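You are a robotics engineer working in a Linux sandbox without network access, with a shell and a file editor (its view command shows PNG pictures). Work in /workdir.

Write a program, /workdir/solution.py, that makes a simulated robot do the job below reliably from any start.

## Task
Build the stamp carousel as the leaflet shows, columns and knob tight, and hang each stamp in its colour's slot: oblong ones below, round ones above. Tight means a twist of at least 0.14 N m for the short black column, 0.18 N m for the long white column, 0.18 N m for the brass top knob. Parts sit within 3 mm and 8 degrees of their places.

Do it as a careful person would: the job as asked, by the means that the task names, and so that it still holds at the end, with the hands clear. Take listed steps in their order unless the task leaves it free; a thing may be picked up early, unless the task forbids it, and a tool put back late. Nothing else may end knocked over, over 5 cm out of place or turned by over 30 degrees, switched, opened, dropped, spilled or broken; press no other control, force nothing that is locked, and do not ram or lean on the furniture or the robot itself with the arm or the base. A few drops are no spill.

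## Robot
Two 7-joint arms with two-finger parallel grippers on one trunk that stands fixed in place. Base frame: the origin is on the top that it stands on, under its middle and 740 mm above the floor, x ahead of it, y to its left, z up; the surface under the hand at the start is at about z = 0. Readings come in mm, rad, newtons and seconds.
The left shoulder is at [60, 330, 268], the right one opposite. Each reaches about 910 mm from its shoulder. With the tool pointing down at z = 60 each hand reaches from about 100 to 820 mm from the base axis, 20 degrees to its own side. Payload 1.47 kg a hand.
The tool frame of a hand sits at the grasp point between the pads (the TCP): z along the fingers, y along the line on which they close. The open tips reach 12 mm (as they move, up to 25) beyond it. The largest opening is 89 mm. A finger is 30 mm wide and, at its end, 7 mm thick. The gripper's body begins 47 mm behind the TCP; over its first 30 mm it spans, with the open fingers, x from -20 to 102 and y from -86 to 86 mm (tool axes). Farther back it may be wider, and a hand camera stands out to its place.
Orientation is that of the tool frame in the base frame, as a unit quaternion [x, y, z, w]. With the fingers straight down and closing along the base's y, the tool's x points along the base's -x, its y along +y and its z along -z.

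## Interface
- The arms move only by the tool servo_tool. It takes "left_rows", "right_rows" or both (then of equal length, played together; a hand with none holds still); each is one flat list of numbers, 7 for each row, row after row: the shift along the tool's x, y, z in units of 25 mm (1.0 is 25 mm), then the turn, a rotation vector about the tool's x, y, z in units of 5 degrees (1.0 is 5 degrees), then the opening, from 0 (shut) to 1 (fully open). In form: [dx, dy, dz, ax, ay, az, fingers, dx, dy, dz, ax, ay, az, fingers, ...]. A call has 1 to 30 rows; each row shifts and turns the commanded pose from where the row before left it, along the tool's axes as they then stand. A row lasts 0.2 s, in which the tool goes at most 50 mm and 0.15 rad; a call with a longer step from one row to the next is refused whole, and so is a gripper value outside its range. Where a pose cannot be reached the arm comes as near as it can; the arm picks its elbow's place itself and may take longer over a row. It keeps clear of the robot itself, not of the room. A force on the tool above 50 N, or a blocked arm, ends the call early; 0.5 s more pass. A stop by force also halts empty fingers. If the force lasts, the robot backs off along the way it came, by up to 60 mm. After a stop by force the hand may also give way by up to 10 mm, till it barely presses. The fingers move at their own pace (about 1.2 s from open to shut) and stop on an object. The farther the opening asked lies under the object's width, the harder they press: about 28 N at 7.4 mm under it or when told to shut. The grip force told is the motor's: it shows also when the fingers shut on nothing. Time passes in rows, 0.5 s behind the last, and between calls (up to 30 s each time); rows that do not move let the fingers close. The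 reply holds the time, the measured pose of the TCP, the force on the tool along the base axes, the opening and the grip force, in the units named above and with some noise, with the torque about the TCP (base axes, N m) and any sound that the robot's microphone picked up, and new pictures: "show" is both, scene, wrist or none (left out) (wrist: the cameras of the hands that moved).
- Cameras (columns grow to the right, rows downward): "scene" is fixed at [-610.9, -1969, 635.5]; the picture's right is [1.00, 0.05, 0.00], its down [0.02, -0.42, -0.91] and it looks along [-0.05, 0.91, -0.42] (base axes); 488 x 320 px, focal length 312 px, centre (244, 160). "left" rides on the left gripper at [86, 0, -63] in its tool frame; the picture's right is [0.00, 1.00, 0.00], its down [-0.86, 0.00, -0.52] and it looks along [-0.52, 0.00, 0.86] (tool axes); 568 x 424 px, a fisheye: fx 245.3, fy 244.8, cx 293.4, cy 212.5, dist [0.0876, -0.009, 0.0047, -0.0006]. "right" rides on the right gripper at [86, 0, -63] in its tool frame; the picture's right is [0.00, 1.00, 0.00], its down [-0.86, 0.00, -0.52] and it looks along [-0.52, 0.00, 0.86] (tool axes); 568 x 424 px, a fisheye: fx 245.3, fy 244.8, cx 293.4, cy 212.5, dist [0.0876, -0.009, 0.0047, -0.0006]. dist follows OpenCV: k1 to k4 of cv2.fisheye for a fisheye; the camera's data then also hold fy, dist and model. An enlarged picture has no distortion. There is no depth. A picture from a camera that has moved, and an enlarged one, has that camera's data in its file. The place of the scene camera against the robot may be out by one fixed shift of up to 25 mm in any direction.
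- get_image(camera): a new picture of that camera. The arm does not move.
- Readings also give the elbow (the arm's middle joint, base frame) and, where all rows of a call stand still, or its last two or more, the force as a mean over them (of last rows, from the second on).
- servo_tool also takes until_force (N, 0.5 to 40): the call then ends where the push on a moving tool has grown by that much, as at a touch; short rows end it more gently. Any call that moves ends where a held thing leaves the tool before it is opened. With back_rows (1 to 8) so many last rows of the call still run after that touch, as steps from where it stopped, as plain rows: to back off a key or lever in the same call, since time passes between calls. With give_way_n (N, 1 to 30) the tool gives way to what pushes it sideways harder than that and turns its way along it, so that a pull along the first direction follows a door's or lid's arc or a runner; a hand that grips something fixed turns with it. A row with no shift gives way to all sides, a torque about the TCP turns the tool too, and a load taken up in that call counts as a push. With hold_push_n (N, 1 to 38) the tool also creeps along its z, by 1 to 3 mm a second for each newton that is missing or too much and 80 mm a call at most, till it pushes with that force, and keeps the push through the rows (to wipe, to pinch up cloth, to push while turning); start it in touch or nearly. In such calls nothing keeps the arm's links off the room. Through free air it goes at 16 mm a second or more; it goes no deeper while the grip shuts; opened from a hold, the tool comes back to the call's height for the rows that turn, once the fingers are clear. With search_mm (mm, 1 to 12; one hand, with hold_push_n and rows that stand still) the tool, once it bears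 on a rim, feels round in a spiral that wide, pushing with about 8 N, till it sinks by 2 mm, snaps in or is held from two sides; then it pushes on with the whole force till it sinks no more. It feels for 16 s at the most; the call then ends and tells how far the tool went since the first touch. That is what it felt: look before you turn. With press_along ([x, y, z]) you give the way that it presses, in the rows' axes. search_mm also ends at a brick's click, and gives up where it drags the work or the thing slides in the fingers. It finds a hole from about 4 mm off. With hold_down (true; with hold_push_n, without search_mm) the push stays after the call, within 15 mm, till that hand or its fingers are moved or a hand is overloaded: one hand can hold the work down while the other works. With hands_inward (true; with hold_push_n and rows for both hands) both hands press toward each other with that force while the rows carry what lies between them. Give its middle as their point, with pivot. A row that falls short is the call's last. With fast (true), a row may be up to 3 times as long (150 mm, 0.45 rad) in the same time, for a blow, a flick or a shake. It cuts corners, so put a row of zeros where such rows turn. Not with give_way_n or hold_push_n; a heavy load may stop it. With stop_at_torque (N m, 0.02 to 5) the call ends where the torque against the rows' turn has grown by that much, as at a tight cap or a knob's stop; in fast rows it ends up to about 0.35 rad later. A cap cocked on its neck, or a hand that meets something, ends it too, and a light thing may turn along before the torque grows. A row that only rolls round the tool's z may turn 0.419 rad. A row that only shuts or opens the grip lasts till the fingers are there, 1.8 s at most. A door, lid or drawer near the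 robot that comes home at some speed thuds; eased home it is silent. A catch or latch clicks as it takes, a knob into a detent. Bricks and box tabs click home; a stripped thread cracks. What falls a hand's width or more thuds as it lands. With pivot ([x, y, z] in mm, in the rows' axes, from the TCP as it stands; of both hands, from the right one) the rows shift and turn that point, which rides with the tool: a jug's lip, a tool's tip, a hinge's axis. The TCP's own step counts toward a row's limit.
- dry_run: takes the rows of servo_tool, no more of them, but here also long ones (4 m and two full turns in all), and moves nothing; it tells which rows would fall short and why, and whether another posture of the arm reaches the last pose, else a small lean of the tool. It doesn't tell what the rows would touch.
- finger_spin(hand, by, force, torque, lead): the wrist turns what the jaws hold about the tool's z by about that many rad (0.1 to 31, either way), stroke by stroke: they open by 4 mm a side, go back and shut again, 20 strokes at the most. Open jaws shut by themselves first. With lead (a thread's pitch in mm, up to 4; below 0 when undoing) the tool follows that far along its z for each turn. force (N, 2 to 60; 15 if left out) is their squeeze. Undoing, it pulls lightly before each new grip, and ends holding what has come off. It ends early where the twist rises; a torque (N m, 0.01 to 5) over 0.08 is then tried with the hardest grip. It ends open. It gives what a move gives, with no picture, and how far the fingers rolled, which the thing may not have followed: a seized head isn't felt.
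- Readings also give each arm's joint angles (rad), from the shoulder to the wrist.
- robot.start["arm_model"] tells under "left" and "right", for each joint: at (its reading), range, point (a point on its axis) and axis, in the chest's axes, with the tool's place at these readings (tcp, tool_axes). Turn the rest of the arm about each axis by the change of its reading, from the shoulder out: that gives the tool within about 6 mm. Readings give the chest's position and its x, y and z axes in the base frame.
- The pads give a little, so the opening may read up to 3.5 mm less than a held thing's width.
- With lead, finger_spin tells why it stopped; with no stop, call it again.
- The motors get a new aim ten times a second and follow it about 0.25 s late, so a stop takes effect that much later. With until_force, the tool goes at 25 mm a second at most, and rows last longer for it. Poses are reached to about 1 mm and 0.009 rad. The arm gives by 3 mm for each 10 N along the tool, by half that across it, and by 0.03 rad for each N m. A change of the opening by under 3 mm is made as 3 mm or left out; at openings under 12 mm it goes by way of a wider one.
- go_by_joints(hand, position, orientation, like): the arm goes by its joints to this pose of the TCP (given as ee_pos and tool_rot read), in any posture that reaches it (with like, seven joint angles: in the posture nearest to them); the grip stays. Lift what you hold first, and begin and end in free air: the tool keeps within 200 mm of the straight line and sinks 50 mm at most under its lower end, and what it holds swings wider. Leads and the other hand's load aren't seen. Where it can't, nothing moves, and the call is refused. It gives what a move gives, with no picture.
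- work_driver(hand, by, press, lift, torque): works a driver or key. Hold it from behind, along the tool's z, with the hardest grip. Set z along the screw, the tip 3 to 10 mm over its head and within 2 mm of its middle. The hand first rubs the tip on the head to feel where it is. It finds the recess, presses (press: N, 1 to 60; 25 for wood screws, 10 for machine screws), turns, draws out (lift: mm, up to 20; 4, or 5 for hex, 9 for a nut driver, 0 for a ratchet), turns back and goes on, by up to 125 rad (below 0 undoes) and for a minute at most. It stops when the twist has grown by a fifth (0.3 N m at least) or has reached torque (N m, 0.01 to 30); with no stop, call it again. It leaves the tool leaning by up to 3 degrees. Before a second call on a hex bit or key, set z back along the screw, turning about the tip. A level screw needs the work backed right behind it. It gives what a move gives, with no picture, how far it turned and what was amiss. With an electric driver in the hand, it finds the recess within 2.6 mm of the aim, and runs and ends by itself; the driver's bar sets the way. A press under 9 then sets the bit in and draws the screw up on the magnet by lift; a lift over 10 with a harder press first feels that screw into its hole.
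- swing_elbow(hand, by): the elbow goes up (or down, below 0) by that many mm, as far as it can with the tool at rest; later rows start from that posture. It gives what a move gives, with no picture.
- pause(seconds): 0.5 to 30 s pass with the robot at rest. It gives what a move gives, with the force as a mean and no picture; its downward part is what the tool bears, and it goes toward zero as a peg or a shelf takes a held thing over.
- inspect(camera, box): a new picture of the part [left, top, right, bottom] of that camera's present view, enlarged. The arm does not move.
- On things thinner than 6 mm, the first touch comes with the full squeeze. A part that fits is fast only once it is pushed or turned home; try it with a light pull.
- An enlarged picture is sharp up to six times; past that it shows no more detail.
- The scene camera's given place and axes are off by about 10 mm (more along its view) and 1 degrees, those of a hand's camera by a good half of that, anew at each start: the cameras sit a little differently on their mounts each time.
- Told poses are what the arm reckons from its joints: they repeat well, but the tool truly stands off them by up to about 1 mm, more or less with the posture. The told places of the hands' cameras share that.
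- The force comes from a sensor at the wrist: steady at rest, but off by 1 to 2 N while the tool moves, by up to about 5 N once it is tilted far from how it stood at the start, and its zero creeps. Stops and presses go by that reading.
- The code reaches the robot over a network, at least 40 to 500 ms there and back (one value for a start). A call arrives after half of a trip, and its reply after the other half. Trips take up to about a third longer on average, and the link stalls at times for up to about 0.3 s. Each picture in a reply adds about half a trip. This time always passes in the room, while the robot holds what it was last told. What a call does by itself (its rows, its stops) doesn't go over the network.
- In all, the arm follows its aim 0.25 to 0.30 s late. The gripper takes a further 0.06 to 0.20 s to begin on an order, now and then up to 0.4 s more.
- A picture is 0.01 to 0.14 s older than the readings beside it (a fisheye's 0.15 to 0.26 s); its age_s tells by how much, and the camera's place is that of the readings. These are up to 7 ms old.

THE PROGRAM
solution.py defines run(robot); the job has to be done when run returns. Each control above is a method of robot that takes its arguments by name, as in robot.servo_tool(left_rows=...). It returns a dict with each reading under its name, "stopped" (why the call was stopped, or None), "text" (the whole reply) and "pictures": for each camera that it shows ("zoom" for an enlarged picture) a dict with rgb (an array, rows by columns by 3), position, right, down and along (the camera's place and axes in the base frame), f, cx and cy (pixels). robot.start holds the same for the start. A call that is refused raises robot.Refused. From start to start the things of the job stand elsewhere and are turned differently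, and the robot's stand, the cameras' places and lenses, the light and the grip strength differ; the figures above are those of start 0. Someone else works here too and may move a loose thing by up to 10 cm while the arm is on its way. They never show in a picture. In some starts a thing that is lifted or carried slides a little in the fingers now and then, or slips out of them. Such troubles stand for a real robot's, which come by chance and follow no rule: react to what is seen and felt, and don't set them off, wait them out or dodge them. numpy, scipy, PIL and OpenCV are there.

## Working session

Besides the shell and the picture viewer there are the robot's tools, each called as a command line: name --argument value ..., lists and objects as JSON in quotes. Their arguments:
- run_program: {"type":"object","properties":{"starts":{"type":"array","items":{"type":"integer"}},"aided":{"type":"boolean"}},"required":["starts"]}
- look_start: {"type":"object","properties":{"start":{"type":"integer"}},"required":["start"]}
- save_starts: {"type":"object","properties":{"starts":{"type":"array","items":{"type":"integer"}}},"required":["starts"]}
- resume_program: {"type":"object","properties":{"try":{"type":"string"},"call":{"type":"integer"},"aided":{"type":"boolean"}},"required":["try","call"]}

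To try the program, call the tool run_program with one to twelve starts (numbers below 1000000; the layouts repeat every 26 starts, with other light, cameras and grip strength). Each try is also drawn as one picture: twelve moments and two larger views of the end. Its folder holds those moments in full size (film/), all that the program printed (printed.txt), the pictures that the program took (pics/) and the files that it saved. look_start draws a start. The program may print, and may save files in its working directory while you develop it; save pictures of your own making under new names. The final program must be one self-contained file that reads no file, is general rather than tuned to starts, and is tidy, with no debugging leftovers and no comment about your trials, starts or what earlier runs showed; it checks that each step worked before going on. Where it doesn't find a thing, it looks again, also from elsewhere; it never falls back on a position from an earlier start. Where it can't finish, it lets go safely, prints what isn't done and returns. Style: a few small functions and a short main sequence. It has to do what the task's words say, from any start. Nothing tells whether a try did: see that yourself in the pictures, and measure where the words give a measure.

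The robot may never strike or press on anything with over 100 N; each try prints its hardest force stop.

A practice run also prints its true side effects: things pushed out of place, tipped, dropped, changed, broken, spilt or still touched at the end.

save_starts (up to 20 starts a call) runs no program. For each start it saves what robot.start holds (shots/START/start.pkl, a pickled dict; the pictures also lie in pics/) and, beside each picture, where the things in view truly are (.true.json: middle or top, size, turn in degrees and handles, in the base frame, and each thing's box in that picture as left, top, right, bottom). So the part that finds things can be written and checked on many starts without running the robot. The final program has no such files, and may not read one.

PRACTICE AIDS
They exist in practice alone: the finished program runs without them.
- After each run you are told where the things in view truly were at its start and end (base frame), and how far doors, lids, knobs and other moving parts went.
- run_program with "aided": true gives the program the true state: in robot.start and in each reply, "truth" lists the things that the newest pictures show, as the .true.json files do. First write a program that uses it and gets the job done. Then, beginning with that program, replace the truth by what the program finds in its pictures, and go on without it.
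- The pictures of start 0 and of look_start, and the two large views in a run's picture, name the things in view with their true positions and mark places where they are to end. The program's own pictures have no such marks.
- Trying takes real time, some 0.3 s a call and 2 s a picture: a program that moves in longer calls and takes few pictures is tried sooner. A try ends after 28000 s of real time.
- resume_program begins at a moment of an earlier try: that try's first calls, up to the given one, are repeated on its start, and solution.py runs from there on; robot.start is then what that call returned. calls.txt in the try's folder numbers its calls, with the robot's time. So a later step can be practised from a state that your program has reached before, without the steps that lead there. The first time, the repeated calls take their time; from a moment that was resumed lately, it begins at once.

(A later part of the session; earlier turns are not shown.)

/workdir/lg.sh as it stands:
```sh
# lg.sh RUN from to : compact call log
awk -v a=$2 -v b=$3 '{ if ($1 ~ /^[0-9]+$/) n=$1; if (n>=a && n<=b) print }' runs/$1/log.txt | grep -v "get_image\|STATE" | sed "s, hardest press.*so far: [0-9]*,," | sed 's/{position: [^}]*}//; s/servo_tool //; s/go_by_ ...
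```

```bash
cd /workdir && cat t21.py; W=200 sh lg.sh 051_start212 500 512; H=60 C=5 python3 t21.py 051_start212 504 508 523 527 533 548 552 573 577 583
```

```text
# t21.py RUN call[:caller] ... : overlay of the fits made right after these calls;  env H (half size), C (columns)
from lib import *
import sys
ims=[]; H=int(os.environ.get('H',70)); C=int(os.environ.get('C',4)); S=max(1,round(1500/C/2/H))
want=[a.split(':') for a in sys.argv[2:]]
for n,caller,t,a,b,q,view,c in fits(sys.argv[1]):
    if any(w[0] in(str(n),'') and all(x in caller+t.name for x in w[1:]) for w in want):
        v=view()
        im=crop(v,[(t,b)] if not os.environ.get('N') else [],b@[0,0,t.kind.height/2],H,S).copy(); cv2.putText(im,f'{n} {caller[-8:]} {q:.2f}',(5,20),0,.6,(0,255,0),2); ims.append(im)
while len(ims)%C: ims.append(ims[0]*0)
cv2.imwrite('v/a.png',np.vstack([np.hstack(ims[k:k+C]) for k in range(0,len(ims),C)]))
500 1023.7 go L  p[391.8,163.2,239.9] F[-0.6,0.0,-0.1] w50.4 dq0.02 j[0.44,-0.34,0.02,2.35,0.01,1.13,-1.15]
501 1025.8 go L  p[440.8,247.1,109.2] F[-0.7,0.1,-0.1] w50.4 dq0.02 j[0.2,-0.07,0.02,2.5,0.0,0.72,-0.0]
# fit check_target brass knob q0.78 d[2.5 2.5 0. ] w[0. 0. 0.] at[442.6 249.7   0. ]
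504 1027.9 L {n:1,d:[1.9,-3.0,0.0],o:50} p[442.8,249.8,109.7] F[-0.5,-0.1,0.0] w50.4
505 1031.5 L {uf:3,n:3,d:[0.0,-0.0,74.0],o:50} p[442.0,249.9,35.1] F[-0.6,0.1,-0.1] w50.4
# fit check_target brass knob q0.75 d[0.8 0.9 0. ] w[0. 0. 0.] at[443.4 250.6   0. ]
508 1033.6 L {n:1,d:[0.9,-0.9,0.0],o:50} p[443.3,249.9,35.6] F[-0.5,0.1,0.1] w50.4
509 1035.3 L {n:1,o:0} p[443.5,250.1,35.4] F[0.0,-0.1,-0.1] w32.0
510 1036.6 L {n:4,d:[0.0,0.0,-85.0],o:0} p[443.9,250.3,120.6] F[-0.4,0.0,0.0] w0.0 stopped in row 4 (left hand):the held thing left the tool; the commanded pose is now the measured one
# !! Trying again:the brass knob slipped out of the fingers.
# == back_off 
511 1038.3 L {n:1,o:14} p[444.0,250.5,120.3] F[-0.5,0.1,-0.1] w14.0
512 1039.3 L {n:2,d:[-0.0,0.0,-40.0],o:14} p[443.7,250.4,160.6] F[-0.6,0.2,-0.1] w14.0
# == locate brass knob
```

```bash
cd /workdir && N=1 H=50 C=5 python3 t21.py 051_start212 ":knob"; cat v/mk.txt
```

```text
(no output)
```

View /workdir/v/a.png

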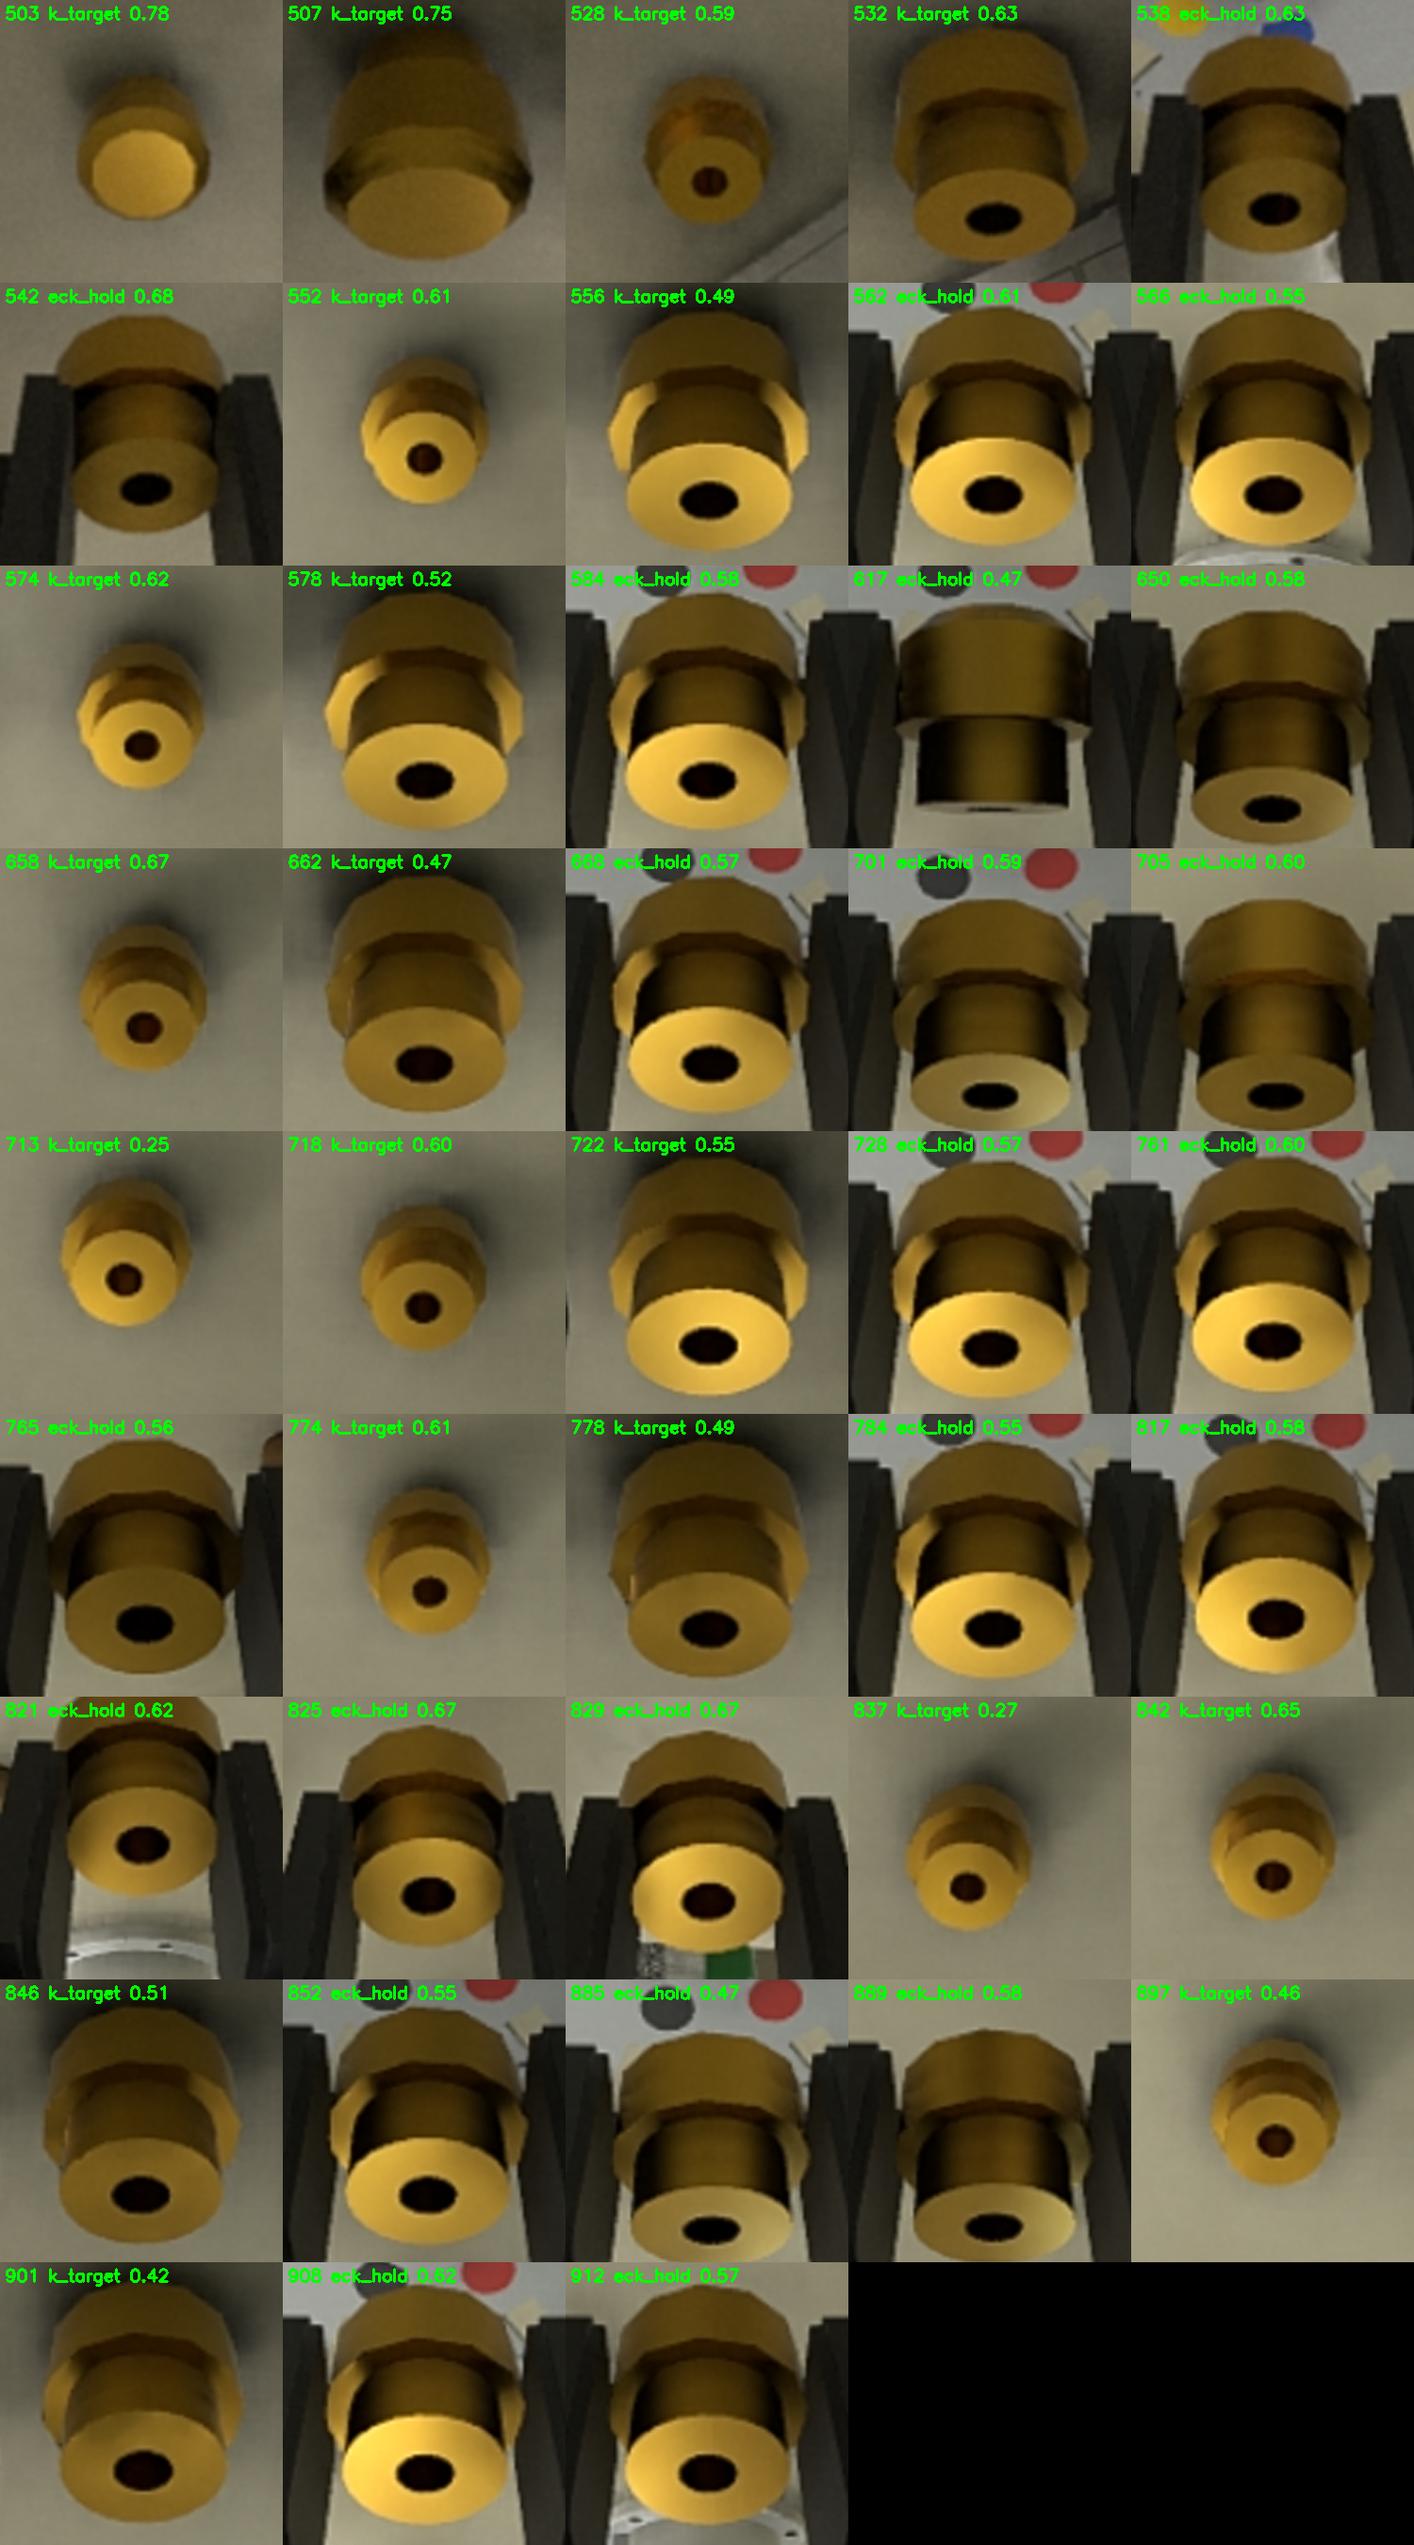

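```bash
cd /workdir && cut -c1-170 v/m1.txt v/m2.txt; for r in 227:160 230:147 208:136 229:235 222:78; do n=${r#*:}; echo "--- $r"; sh lg.sh 051_start${r%:*} $((n-4)) $((n+1)) | grep "^#" | cut -c1-150; done
```

```text
0 OK  86 429 28s Lshbl/l11/p6 Lgrob DOWN Rgrro/l15/p6 Ryero/l36/p6
1 OK  95 499 85s Lshbl/p6 Lorob DOWN Rrero DOWN Rpuob/l27/p6 DOWN Lbrkn/l27/p6 DOWN Rgrro/l15/p6 Lblro/l15/p6 Rblro/l15/p6
2 OK  82 469 39s Rshbl/l11 Lblob DOWN Lbrkn DOWN Lblro DOWN Llowh/l11/p6 Ryeob/l15/p6 Rwhro/l27/p6 Ryero/l27/p6 Rblro/l27/p6
3 OK  85 460 47s Lshbl/l11/p6 Lbrkn DOWN Ryero DOWN Lladi/l15/p6 Ryeob/l15/p6 Rblro/p6
4 OK  90 475 30s Lyeob DOWN Lblro DOWN Lblob DOWN Rreob DOWN Rgrob/l36/p6
6 OK  83 448 21s Rlowh DOWN Rreob DOWN Rpuob/l15/p6
7 OK  87 435 17s Llowh/l11 Rblob/l27/p6 Rwhro/l15/p6 Rblro/l27/p6
8 OK  101 469 32s Lladi/l15/p6 Rlowh/l11/p6 DOWN Ryeob/l15/p6 Rblob/l27/p6 Rrero/l27/p6 Rblro/l27/p6
9 OK  85 455 23s Lshbl/l11 Lgrro DOWN Lladi/l15/p6 Rlowh/p6 DOWN Ryero/l27/p6 Lblro/p6
5 OK  132 636 333s Rshbl DOWN Lrero DOWN Lteob DOWN Lladi/l15/p6 Llowh/l11/p6 DOWN Rreob/l36/p6 DOWN Ryeob/l15/p6 Lteob/l15/p6 Rblob/l15/p6
15 OK  79 426 20s Ryero DOWN Lladi/l15/p6 Rpuob/l27/p6 Rwhro/l27/p6 Rblro/l27/p6
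--- 227:160
# fit check_target large disc q0.74 d[ 0.5  0.1 -0. ] w[0. 0. 0.] at[318.9 341.5  -0. ]
# fit check_target large disc q0.14 d[-0.2  0.2  0. ] w[0.  0.  0.1] at[318.7 341.7  -0. ]
# search large disc [384.7 324.4   0. ] ax[0. 0. 1.] yaw -88 lab 0.0 0.69*
# !! Trying again:the large disc is not where it was.
# == back_off 
# == take large disc left at [384.7 324.4   0. ] open 49 hold axis [0.0, 0.0, -1.0] d 87
--- 230:147
# fit check_target large disc q0.74 d[0.5 0.7 0. ] w[ 0.   0.  -0.1] at[240.2 360.5   0. ]
# fit check_target large disc q0.21 d[ 0.  -0.3  0. ] w[ 0.   0.  -0.5] at[240.2 360.3   0. ]
# search large disc LOST 0.50 0.50 0.50 0.50 0.49 0.49 0.49 0.49 0.49 0.49 0.49 0.49 0.48 0.48 0.13 0.13 0.11 0.11
# !! Trying again:the large disc is not where it was.
# == back_off 
# == locate large disc
--- 208:136
# fit check_target large disc q0.74 d[-0.1  0.4  0. ] w[ 0.  0. -0.] at[193.8 518.9   0. ]
# fit check_target large disc q0.15 d[-0.5 -0.2  0. ] w[ 0.  0. -0.] at[193.2 518.7   0. ]
# search large disc LOST 0.09 0.09
# !! Trying again:the large disc is not where it was.
# == back_off 
# == locate large disc
--- 229:235
# == check_seat red oblong stamp
# fit find_on_carousel red oblong stamp q0.85 d[-1.   1.  -0.7] w[ 0.   0.  -0.1] at[270.9  85.5  45.3]
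# !! Trying again:the red oblong stamp does not seem to sit right.
# == back_off 
# == find_carousel 
--- 222:78
# == set_down short black column left
# fit check_hold short black column q0.47 d[1.6 0.  5.8] w[ 0.  14.8  0. ] at[280.  252.6  84.1]
# !! Trying again:the short black column has swung round in the fingers.
# == back_off 
# == set_down short black column left
```

```bash
cd /workdir && cat v/m1.txt | cut -c1-200 | tail -30 && echo ---- && cat v/m2.txt | cut -c1-200 | tail -30 && wc -l src/* && ps aux | grep python | head
```

```text
0 OK  86 429 28s Lshbl/l11/p6 Lgrob DOWN Rgrro/l15/p6 Ryero/l36/p6
1 OK  95 499 85s Lshbl/p6 Lorob DOWN Rrero DOWN Rpuob/l27/p6 DOWN Lbrkn/l27/p6 DOWN Rgrro/l15/p6 Lblro/l15/p6 Rblro/l15/p6
2 OK  82 469 39s Rshbl/l11 Lblob DOWN Lbrkn DOWN Lblro DOWN Llowh/l11/p6 Ryeob/l15/p6 Rwhro/l27/p6 Ryero/l27/p6 Rblro/l27/p6
3 OK  85 460 47s Lshbl/l11/p6 Lbrkn DOWN Ryero DOWN Lladi/l15/p6 Ryeob/l15/p6 Rblro/p6
4 OK  90 475 30s Lyeob DOWN Lblro DOWN Lblob DOWN Rreob DOWN Rgrob/l36/p6
6 OK  83 448 21s Rlowh DOWN Rreob DOWN Rpuob/l15/p6
7 OK  87 435 17s Llowh/l11 Rblob/l27/p6 Rwhro/l15/p6 Rblro/l27/p6
8 OK  101 469 32s Lladi/l15/p6 Rlowh/l11/p6 DOWN Ryeob/l15/p6 Rblob/l27/p6 Rrero/l27/p6 Rblro/l27/p6
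9 OK  85 455 23s Lshbl/l11 Lgrro DOWN Lladi/l15/p6 Rlowh/p6 DOWN Ryero/l27/p6 Lblro/p6
10 OK  95 501 40s Lteob DOWN Lgrob DOWN Lorob DOWN Rlowh DOWN Llowh/l19/p6 Lbrkn/l15/p6 DOWN
11 OK  98 514 76s Lshbl/l11 Lorob DOWN Rblob DOWN Lyeob DOWN Lladi/l15/p6 Llowh/l11 Lblob/l36/p6 Lpuob/l27/p6 DOWN Rpuob/l15/p6 Rwhro/l27/p6
12 OK  82 437 17s Rblob DOWN Llowh/l11 Rpuob/l27/p6 Rwhro/l15/p6
13 OK  104 480 58s Rshbl/l15/p6 DOWN Rbrkn DOWN Rreob/l15/p6 Rteob/l27/p6 Lpuob/p6 Rgrro/l15/p6
14 OK  87 488 25s Lshbl/l11 DOWN Lgrob DOWN Ryeob DOWN Lladi/l15/p6 Rreob/l27/p6 Rblob/l27/p6 Rwhro/l27/p6
----
5 OK  132 636 333s Rshbl DOWN Lrero DOWN Lteob DOWN Lladi/l15/p6 Llowh/l11/p6 DOWN Rreob/l36/p6 DOWN Ryeob/l15/p6 Lteob/l15/p6 Rblob/l15/p6
15 OK  79 426 20s Ryero DOWN Lladi/l15/p6 Rpuob/l27/p6 Rwhro/l27/p6 Rblro/l27/p6
16 OK  84 450 25s Lshbl DOWN Lshbl/l11 Rblro DOWN Lladi/l15/p6 Rlowh/l11/p6 Rorob/l27/p6 Rgrob/l15/p6 Rwhro/l15/p6
17 OK  85 447 28s Lteob DOWN Lwhro DOWN Lyeob/l27/p6 Rblob/l27/p6 Rrero/l15/p6 Rblro/l27/p6
18 OK  92 462 27s Lshbl/l11 Lorob DOWN Lbrkn/l15/p6 DOWN Lpuob DOWN Llowh/l11 Ryero/l15/p6
19 OK  83 448 24s Rbrkn DOWN Rblob DOWN Llowh/l11 Ryeob/l15/p6 Rwhro/l15/p6 Rgrro/l27/p6
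20 OK  86 452 24s Lshbl/l11 Rbrkn DOWN Rblro DOWN Llowh/l19/p6 Ryeob/l27/p6 Rgrob/l15/p6
21 OK  93 480 40s Lshbl/l36/p6 Lblob DOWN Lladi/l15/p6 Llowh/l11 Rorob/l27/p6 Rgrob/l27/p6 DOWN Lblob/l27/p6 Rpuob/l15/p6 Lbrkn/p6
22 OK  84 447 19s Rorob DOWN Rladi/p6 Ryeob/l15/p6 Rpuob/l15/p6 Rwhro/p6 Rgrro/l27/p6
23 OK  81 440 23s Rbrkn/p6 DOWN Lladi/l15/p6 Llowh/l11 Rgrob/l27/p6 Rblob/l15/p6 Rwhro/l27/p6
24 OK  98 476 36s Rbrkn DOWN Rrero DOWN Rladi/p6 Rlowh DOWN Rblob/l15/p6 Lsmdi/p6 Rwhro/l15/p6
25 OK  90 459 33s Rgrob/p6 DOWN Rblro DOWN Rreob/p6 Lorob/l27/p6 Lwhro/p6
   12 src/00_head.py
  144 src/10_geometry.py
  152 src/15_things.py
   98 src/20_arm.py
  254 src/25_vision.py
  251 src/30_hand.py
   91 src/40_cell.py
  394 src/50_find.py
  238 src/60_plan.py
  249 src/70_steps.py
   77 src/80_main.py
 1960 total
agent    18806  0.0  0.0   4320  2640 ?        S    21:14   0:00 grep python
```

```bash
cd /workdir && cat src/00_head.py src/10_geometry.py src/15_things.py src/20_arm.py
```

```text
from contextlib import suppress
from functools import lru_cache
from itertools import islice, product

import cv2
import numpy as np
from scipy.optimize import least_squares
from scipy.sparse.csgraph import dijkstra
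from scipy.spatial.distance import cdist
from scipy.spatial.transform import Rotation


# ---------------------------------------------------------------- geometry

X, Y, Z = np.eye(3)
RANDOM = np.random.default_rng(0)


class Trouble(Exception):
    """A step did not work out and has to be planned anew."""


class NoWay(Trouble):
    """An arm cannot get to a posture."""


def turn(axis, angle):
    x, y, z = axis
    k = np.array([[0, -z, y], [z, 0, -x], [-y, x, 0]])
    return np.eye(3) + np.sin(angle) * k + (1 - np.cos(angle)) * k @ k


def rotvec(matrix):
    return Rotation.from_matrix(matrix).as_rotvec()


def from_rotvec(vector):
    return Rotation.from_rotvec(vector).as_matrix()


def unit(v):
    return v / (np.linalg.norm(v, axis=-1, keepdims=True) + 1e-12)


def heading(angle):
    return np.array([np.cos(angle), np.sin(angle), 0.0])


def circle(count):
    return np.array([heading(2 * np.pi * k / count) for k in range(count)])


def bearing(v):
    return np.arctan2(v[1], v[0])


def wrap(angle, period=2 * np.pi):
    return (angle + period / 2) % period - period / 2


def frame(z, x):
    """Axes with the given z, and an x as near as can be to the given one."""
    y = unit(np.cross(z, x))
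    return np.stack([np.cross(y, unit(z)), y, unit(z)], 1)


def down(yaw):
    """Tool axes with the fingers straight down and the camera toward yaw."""
    return frame(-Z, heading(yaw))


class Pose:
    def __init__(self, p=(0, 0, 0), R=np.eye(3)):
        self.p, self.R = np.array(p, float), R

    def __matmul__(self, other):
        if isinstance(other, Pose):
            return Pose(self.p + self.R @ other.p, self.R @ other.R)
        return np.asarray(other) @ self.R.T + self.p

    def __add__(self, shift):
        return Pose(self.p + shift, self.R)

    def __sub__(self, shift):
        return Pose(self.p - shift, self.R)

    def inverse(self):
        return Pose(-self.R.T @ self.p, self.R.T)

    def nudged(self, shift, spin=(0, 0, 0)):
        """Shifted along and turned about its own axes."""
        return self @ Pose(shift, from_rotvec(spin))

    @property
    def yaw(self):
        return bearing(self.R[:, 0])

    @property
    def axis(self):
        return self.R[:, 2]


def upright(position, yaw=0.0):
    return Pose(position, turn(Z, yaw))


def apart(a, b):
    """The distance between two points as seen from above."""
    return np.hypot(*(a - b)[:2])


def alike(a, b):
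    return np.linalg.norm(a.p - b.p) < 30 and np.linalg.norm(rotvec(a.R.T @ b.R)) < 0.6


class Solids:
    """Boxes and cylinders, each given as (pose, half sizes); a cylinder has two: radius and half length."""

    def __init__(self, items):
        self.p = np.array([pose.p for pose, _ in items])[:, None]
        self.R = np.array([pose.R for pose, _ in items])
        self.half = np.array([[h[0], h[-2] if len(h) == 3 else 1e6, h[-1]] for _, h in items])[:, None]
        self.round = np.array([len(h) == 2 for _, h in items])[:, None]

    def gap(self, balls):
        """The distance of each ball (x, y, z, radius) from the nearest solid."""
        local = np.abs((balls[:, :3] - self.p) @ self.R)
        local[..., 0] = np.where(self.round, np.hypot(local[..., 0], local[..., 1]), local[..., 0])
        out = local - self.half
        distance = np.linalg.norm(np.maximum(out, 0), axis=2) + np.minimum(out.max(2), 0)
        return distance.min(0) - balls[:, 3]

    def hide(self, points, eye):
        """For each solid and point, whether the solid stands between the point and the eye."""
        start, way = (eye - self.p) @ self.R, (points - eye) @ self.R + 1e-9
        middle, spread = -start / way, self.half / np.abs(way)
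        first, last = (middle - spread).max(2), (middle + spread).min(2)
        square = (way[..., :2] ** 2).sum(2)
        middle = -(start[..., :2] * way[..., :2]).sum(2) / square
        spread = middle ** 2 + (self.half[..., 0] ** 2 - (start[..., :2] ** 2).sum(2)) / square
        spread = np.where(self.round, np.sqrt(np.maximum(spread, 0)), np.inf)
        return np.minimum(np.minimum(last, middle + spread), 0.997) > np.maximum(np.maximum(first, middle - spread), 0)


def ball_gap(a, b):
    return (cdist(a[:, :3], b[:, :3]) - a[:, 3:] - b[:, 3]).min()


def ball_row(a, b, radius, count):
    return np.c_[np.linspace(a, b, count), np.full(count, radius)]


def placed(pose, balls):
    return np.c_[pose @ balls[:, :3], balls[:, 3]]


# ---------------------------------------------------------------- the things of the job

LOWER_COLOURS = 'red', 'orange', 'yellow', 'green', 'teal', 'blue', 'purple', 'black'
UPPER_COLOURS = 'red', 'white', 'green', 'yellow', 'blue', 'black'
LYING = frame(X, Z)


class Part:
    """A convex piece of a thing, in the thing's frame."""

    def __init__(self, colour, corners, is_round=True):
        self.colour, self.corners = colour, corners
        low, high = corners.min(0), corners.max(0)
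        self.middle, half = (low + high) / 2, (high - low) / 2
        self.half = half[::2] if is_round else half
        spread = corners[np.linspace(0, len(corners) - 1, 19).astype(int)] - self.middle
        self.probes = self.middle + np.vstack([0.75 * spread, 0.35 * spread[::4]])


def turned(colour, *profile, at=0):
    """A part of round section, from its (radius, height) pairs."""
    ring = circle(48 if profile[0][0] > 40 else 24)
    return Part(colour, at + np.vstack([radius * ring + height * Z for radius, height in profile]))


class Kind:
    """A thing's shape, standing on its origin with z up, and how it is gripped."""

    def __init__(self, parts, main, tips, width, marks=(), notches=(), labels=(), sides=(), rests=(Pose(),), turns=1):
        self.parts, self.main = parts, parts[main]
        self.marks, self.notches, self.labels = list(marks), list(notches), list(labels)
        self.faint = self.main.colour == 'white' and main > 0  # then it is told by the colour of its foot
        self.cues = [self.main, *self.marks[:1], *parts[:self.faint]]
        self.telling = {0, main, -1} | {k for k, part in enumerate(parts) if part.colour == 'steel'}
        self.tips, self.width = tips, width  # from above: the fingertips' height and what they close on
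        self.sides = sides  # the heights at which it can be taken from the side
        self.rests, self.turns = rests, turns  # how it may lie on the table, the usual way first
        self.height = max(part.corners[:, 2].max() for part in parts)
        self.radius = max(np.hypot(*part.corners[:, :2].T).max() for part in parts)
        self.is_plate = self.radius > 50
        self.balls = np.vstack([covering(part) for part in parts])

    def lowest(self, pose):
        return min((pose @ part.corners)[:, 2].min() for part in self.parts)

    def rests_as_usual(self, pose):
        return abs(pose.axis[2] - self.rests[0].axis[2]) < 0.3


def covering(part):
    """Balls that fill out a part, for keeping it clear of things while it is carried."""
    half = part.half
    if len(half) == 3:
        return np.array([[x, y, part.middle[2], half[2]] for x in (-4, 4) for y in np.linspace(-14, 14, 4)])
    if half[0] > 40:
        return np.array([[*(r * heading(a) + part.middle), 4] for r in (half[0] - 4, 0.6 * half[0])
                         for a in np.linspace(0, 2 * np.pi, 32, endpoint=False)])
    radius = min(half)
    if half[0] > 1.2 * radius:
        return np.array([[*((half[0] - radius) * heading(a) + part.middle), radius] for a in np.arange(6) * np.pi / 3])
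    end = (half[1] - radius) * Z
    return ball_row(part.middle - end, part.middle + end, radius, int(end[2] / radius * 1.5) + 2)


def column_kind(colour, length):
    parts = [turned(colour, (12.7, 0), (12.7, length)), turned('steel', (3.6, length), (3.6, length + 24))]
    rims = [turned(colour, (12.6, -0.2), (12.6, -0.1)), turned('black', (4, -0.2), (4, -0.1))]
    return Kind(parts, 0, length - 24, 26, notches=rims, sides=[14, 21, 6, 0, *range(30, length, 8)],
                rests=[Pose(12.6 * Z, LYING), Pose()])


def disc_kind(radius, colours):
    slots = {colour: 2 * np.pi * k / len(colours) for k, colour in enumerate(colours)}
    dots = [turned(colour, (7.2, 3.1), (7.2, 3.2), at=(radius - 37) * heading(a)) for colour, a in slots.items()]
    notch = np.array([(radius - x, y, 3.1) for x in (3, 22) for y in (-6.2, 6.2)])
    kind = Kind([turned('grey', (radius, 0), (radius, 3)), turned('grey', (15.8, 3), (15.8, 15))], 0, 5.5, 31,
                marks=dots, notches=[Part('not grey', notch @ turn(Z, a).T) for a in slots.values()], turns=48)
    kind.slots, kind.hook = slots, radius - 18  # where a stamp hangs
    return kind


def cuboid(colour, *spans):
    return Part(colour, np.array(list(product(*spans)), float), is_round=False)


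def stamp_kind(colour, oblong):
    """The label of an oblong stamp faces its x."""
    labels = [cuboid('paper', (9.6, 9.9), (-21, 21), (2, 15.4))] if oblong else []
    if oblong:
        block = cuboid('wood or paper', (-9.5, 9.5), (-20.7, 20.7), (2.3, 15.8))
        lying = [Pose(10 * Z, LYING), Pose(23.5 * Z, turn(Y, 0.23) @ frame(X, Y))]
    else:
        block, lying = turned('wood', (13.5, 0), (13.5, 15)), [Pose(13.5 * Z, turn(Y, 0.05) @ LYING)]
    head = turned(colour, (5, 40), (8.5, 42), (10.3, 45), (11, 50), (11, 56), (10, 60), (7.5, 63.3), (3.5, 65))
    return Kind([block, turned(colour, (4.3, 15), (4.3, 40)), head], 2, 44, 22, labels=labels, sides=(10, 4, 16),
                rests=[Pose(), *lying], turns=24 if oblong else 1)


BASE = Kind([turned('black', (75, 0), (75, 9)), turned('black', (16, 12), (16, 24)),
             turned('steel', (4, 24), (4, 33))], 0, 14.5, 32)
KNOB = Kind([turned('yellow', (12, 0), (12, 10)), turned('yellow', (12, 10), (15.6, 11.3), (15.6, 25), (11.2, 29.8))], 1, 11, 32,
            sides=(-6,), rests=[Pose(), Pose(16 * Z, LYING)])


class Thing:
    def __init__(self, name, kind, support=None, seat=Pose(), twist=0.0, keyed=False):
        self.name, self.kind = name, kind
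        self.support, self.seat = support, seat  # what it belongs on, and its pose in that thing's frame
        self.twist, self.keyed = twist, keyed  # the twist that it must hold, and whether it must face a given way
        self.hangs = seat.p[2] < 0
        self.pose, self.last_seen = None, None  # the pose is None while it is lost or held
        self.seated, self.tight = support is None, not twist
        self.sought = False  # whether it has been looked for in vain
        self.not_at = []  # spots at which a close look did not show it
        self.label = 0.0  # how sure it is that an oblong stamp's label is where its pose says

    @property
    def place(self):
        return self.support.pose @ self.seat

    @property
    def mounted(self):
        """Whether it is at its place on the carousel, well seated or not."""
        return (bool(self.support and self.support.pose) and np.linalg.norm(self.pose.p - self.place.p) < 25
                and self.pose.axis[2] > 0.9)

    def faces_right(self, pose):
        return not self.keyed or abs(wrap(pose.yaw - self.place.yaw)) < np.radians(5.5)

    def rests_on(self, other):
        return self is other or bool(self.support and self.support.rests_on(other))

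    def solids(self, pose=None, parts=None):
        return [((pose or self.pose) @ Pose(part.middle), part.half) for part in parts or self.kind.parts]


def stamps_for(disc, oblong):
    return [Thing(f'{colour} {"oblong" if oblong else "round"} stamp', stamp_kind(colour, oblong), disc,
                  upright(disc.kind.hook * heading(angle) - 40 * Z, angle), keyed=oblong)
            for colour, angle in disc.kind.slots.items()]


def job_list(base):
    """The things to be fitted, in the leaflet's order."""
    short = Thing('short black column', column_kind('black', 62), base, Pose(24 * Z), twist=0.14)
    large = Thing('large disc', disc_kind(91.5, LOWER_COLOURS), base, upright(86 * Z, np.radians(-89.5)), keyed=True)
    long = Thing('long white column', column_kind('white', 74), large, Pose(16 * Z), twist=0.18)
    small = Thing('small disc', disc_kind(66.5, UPPER_COLOURS), large, upright(90 * Z, np.radians(5.5)), keyed=True)
    knob = Thing('brass knob', KNOB, small, Pose(16 * Z), twist=0.18)
    return [short, large, long, *stamps_for(large, True), small, knob, *stamps_for(small, False)]


# ---------------------------------------------------------------- the arms

FULL_OPENING = 88.8
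JOINT_MARGIN = 0.04


def fingertip(opening):
    """How far the fingertips reach beyond the TCP."""
    return np.sqrt(55 ** 2 - (opening / 2 - 9.5) ** 2) - 30


@lru_cache(None)
def hand_balls(opening):
    """Balls that cover the gripper and its camera, in the tool frame."""
    tip, half, balls = fingertip(opening), opening / 2, []
    for side in (1, -1):
        balls += [(x, side * (half + 3.5), tip - 4, 4) for x in (-11, -4, 4, 11)]
        balls += [(x, side * (half + 6.5), tip - z, 7) for x in (-8, 0, 8) for z in (15, 26, 37)]
        balls += [(0, side * (half + 7), tip - 48, 14), (0, side * (half + 25), tip - 60, 13),
                  (0, side * (41 + 0.38 * opening), -40 - 0.26 * opening, 13),
                  (0, side * 29, -64, 25), (0, side * 17, -102, 37), (0, side * 15, -140, 41),
                  (-46, side * 6, -90, 15), (-46, side * 6, -106, 15), (86, side * 4, -72, 22)]
    return np.array(balls + [(0, 0, -64, 25), (55, 0, -105, 20), (84, 0, -88, 20)], float)


class Kinematics:
    def __init__(self, model, chest):
        self.at, self.limits = np.array(model['at']), np.array(model['range'])
        self.points, self.axes = np.array(model['point']) + chest, unit(np.array(model['axis']))
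        self.tool = Pose(np.array(model['tcp']) + chest, np.array(model['tool_axes']).T)
        self.shoulder = self.points[0]

    def chain(self, q):
        """The tool's pose, and a point on and the direction of each joint's axis."""
        R, shift, points, axes = np.eye(3), np.zeros(3), [], []
        for point, axis, angle in zip(self.points, self.axes, q - self.at):
            points.append(R @ point + shift)
            axes.append(R @ axis)
            R = R @ turn(axis, angle)
            shift = points[-1] - R @ point
        return Pose(shift, R) @ self.tool, np.array(points), np.array(axes)

    def allows(self, q):
        return q is not None and (np.abs(q - self.limits.mean(1)) < np.ptp(self.limits, axis=1) / 2 - JOINT_MARGIN).all()

    def slack(self, q):
        """How far the elbow is from being folded shut; close to that it swings out by itself in straight moves."""
        return self.limits[3, 1] - q[3]

    def ahead(self, q):
        """How far the wrist is ahead of the first axis; over or behind it, the robot may choose another posture."""
        return (self.chain(q)[1][4] - self.shoulder) @ heading(self.axes[0, 2] * q[0])

    def solve(self, pose, seed):
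        """Joint angles near the seed, with its third joint kept and without regard to stops, that reach the pose."""
        q, free = np.array(seed, float), [0, 1, 3, 4, 5, 6]
        for _ in range(25):
            tool, points, axes = self.chain(q)
            error = np.r_[(pose.p - tool.p) / 300, rotvec(pose.R @ tool.R.T)]
            if np.abs(error).max() < 1e-3:
                return wrap(q - self.limits.mean(1)) + self.limits.mean(1)
            jacobian = np.c_[np.cross(axes, tool.p - points) / 300, axes].T[:, free]
            step = np.linalg.solve(jacobian.T @ jacobian + 1e-4 * np.eye(6), jacobian.T @ error)
            q[free] += step * min(1, 0.7 / np.abs(step).max())
        return None

    def postures(self, pose):
        """Postures that reach the pose, the one with the elbow straight above first."""
        wrist = pose @ [0, 0, -240] - self.shoulder
        reach, sense = np.hypot(*wrist[:2]), self.axes[0, 2]
        for swivel in (0, 0.5, -0.5, 1.0, -1.0) if 125 < reach and np.linalg.norm(wrist) < 740 else ():
            q = np.array([sense * bearing(wrist) - swivel, (reach - 480) / 380, swivel, 2.2, 0, 0.9, 0])
            q[6] = -sense * bearing(self.chain(q)[0].R.T @ pose.R[:, 0])
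            q = self.solve(pose, q)
            if self.allows(q):
                yield q

    def folded(self, facing, roll=0, lean=0.9):
        """The posture with the hand drawn in and up toward that bearing, fingers down."""
        return np.array([self.axes[0, 2] * facing, -lean, 0, 2.3, 0, 0.84 + lean, roll])

    def body(self, q):
        """The tool's pose, balls round the arm's near part and balls round its far part."""
        tool, points, axes = self.chain(q)
        shoulder, elbow, wrist = points[1], points[3], points[4]
        along = axes[4] * np.sign(axes[4] @ (wrist - elbow))
        foot, bend, out = shoulder * [1, 1, 0], wrist - 228 * along, -self.axes[0, 2] * axes  # the arms are mirror images
        near = [ball_row(foot + 30 * Z, foot + 78 * Z, 67, 2), ball_row(foot + 125 * Z, shoulder, 55, 4),
                ball_row(shoulder - 88 * out[1], shoulder + 25 * out[1], 47, 3),
                ball_row(0.67 * shoulder + 0.33 * points[2] - 55 * out[1], points[2], 56, 4)]
        far = [ball_row(elbow - 5 * out[3], elbow + 85 * out[3], 56, 3),
               ball_row(elbow + 84 * out[3], bend + 82 * out[3], 46, 3)[1:],
               ball_row(bend + 12 * out[3], bend + 100 * along, 52, 3),
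               ball_row(wrist - 75 * along + 45 * out[5], wrist + 55 * out[5], 45, 2),
               ball_row(wrist, tool @ [0, 0, -250], 46, 2), ball_row(tool @ [0, 0, -212], tool @ [0, 0, -175], 46, 2)]
        return tool, np.vstack(near), np.vstack(far)
```

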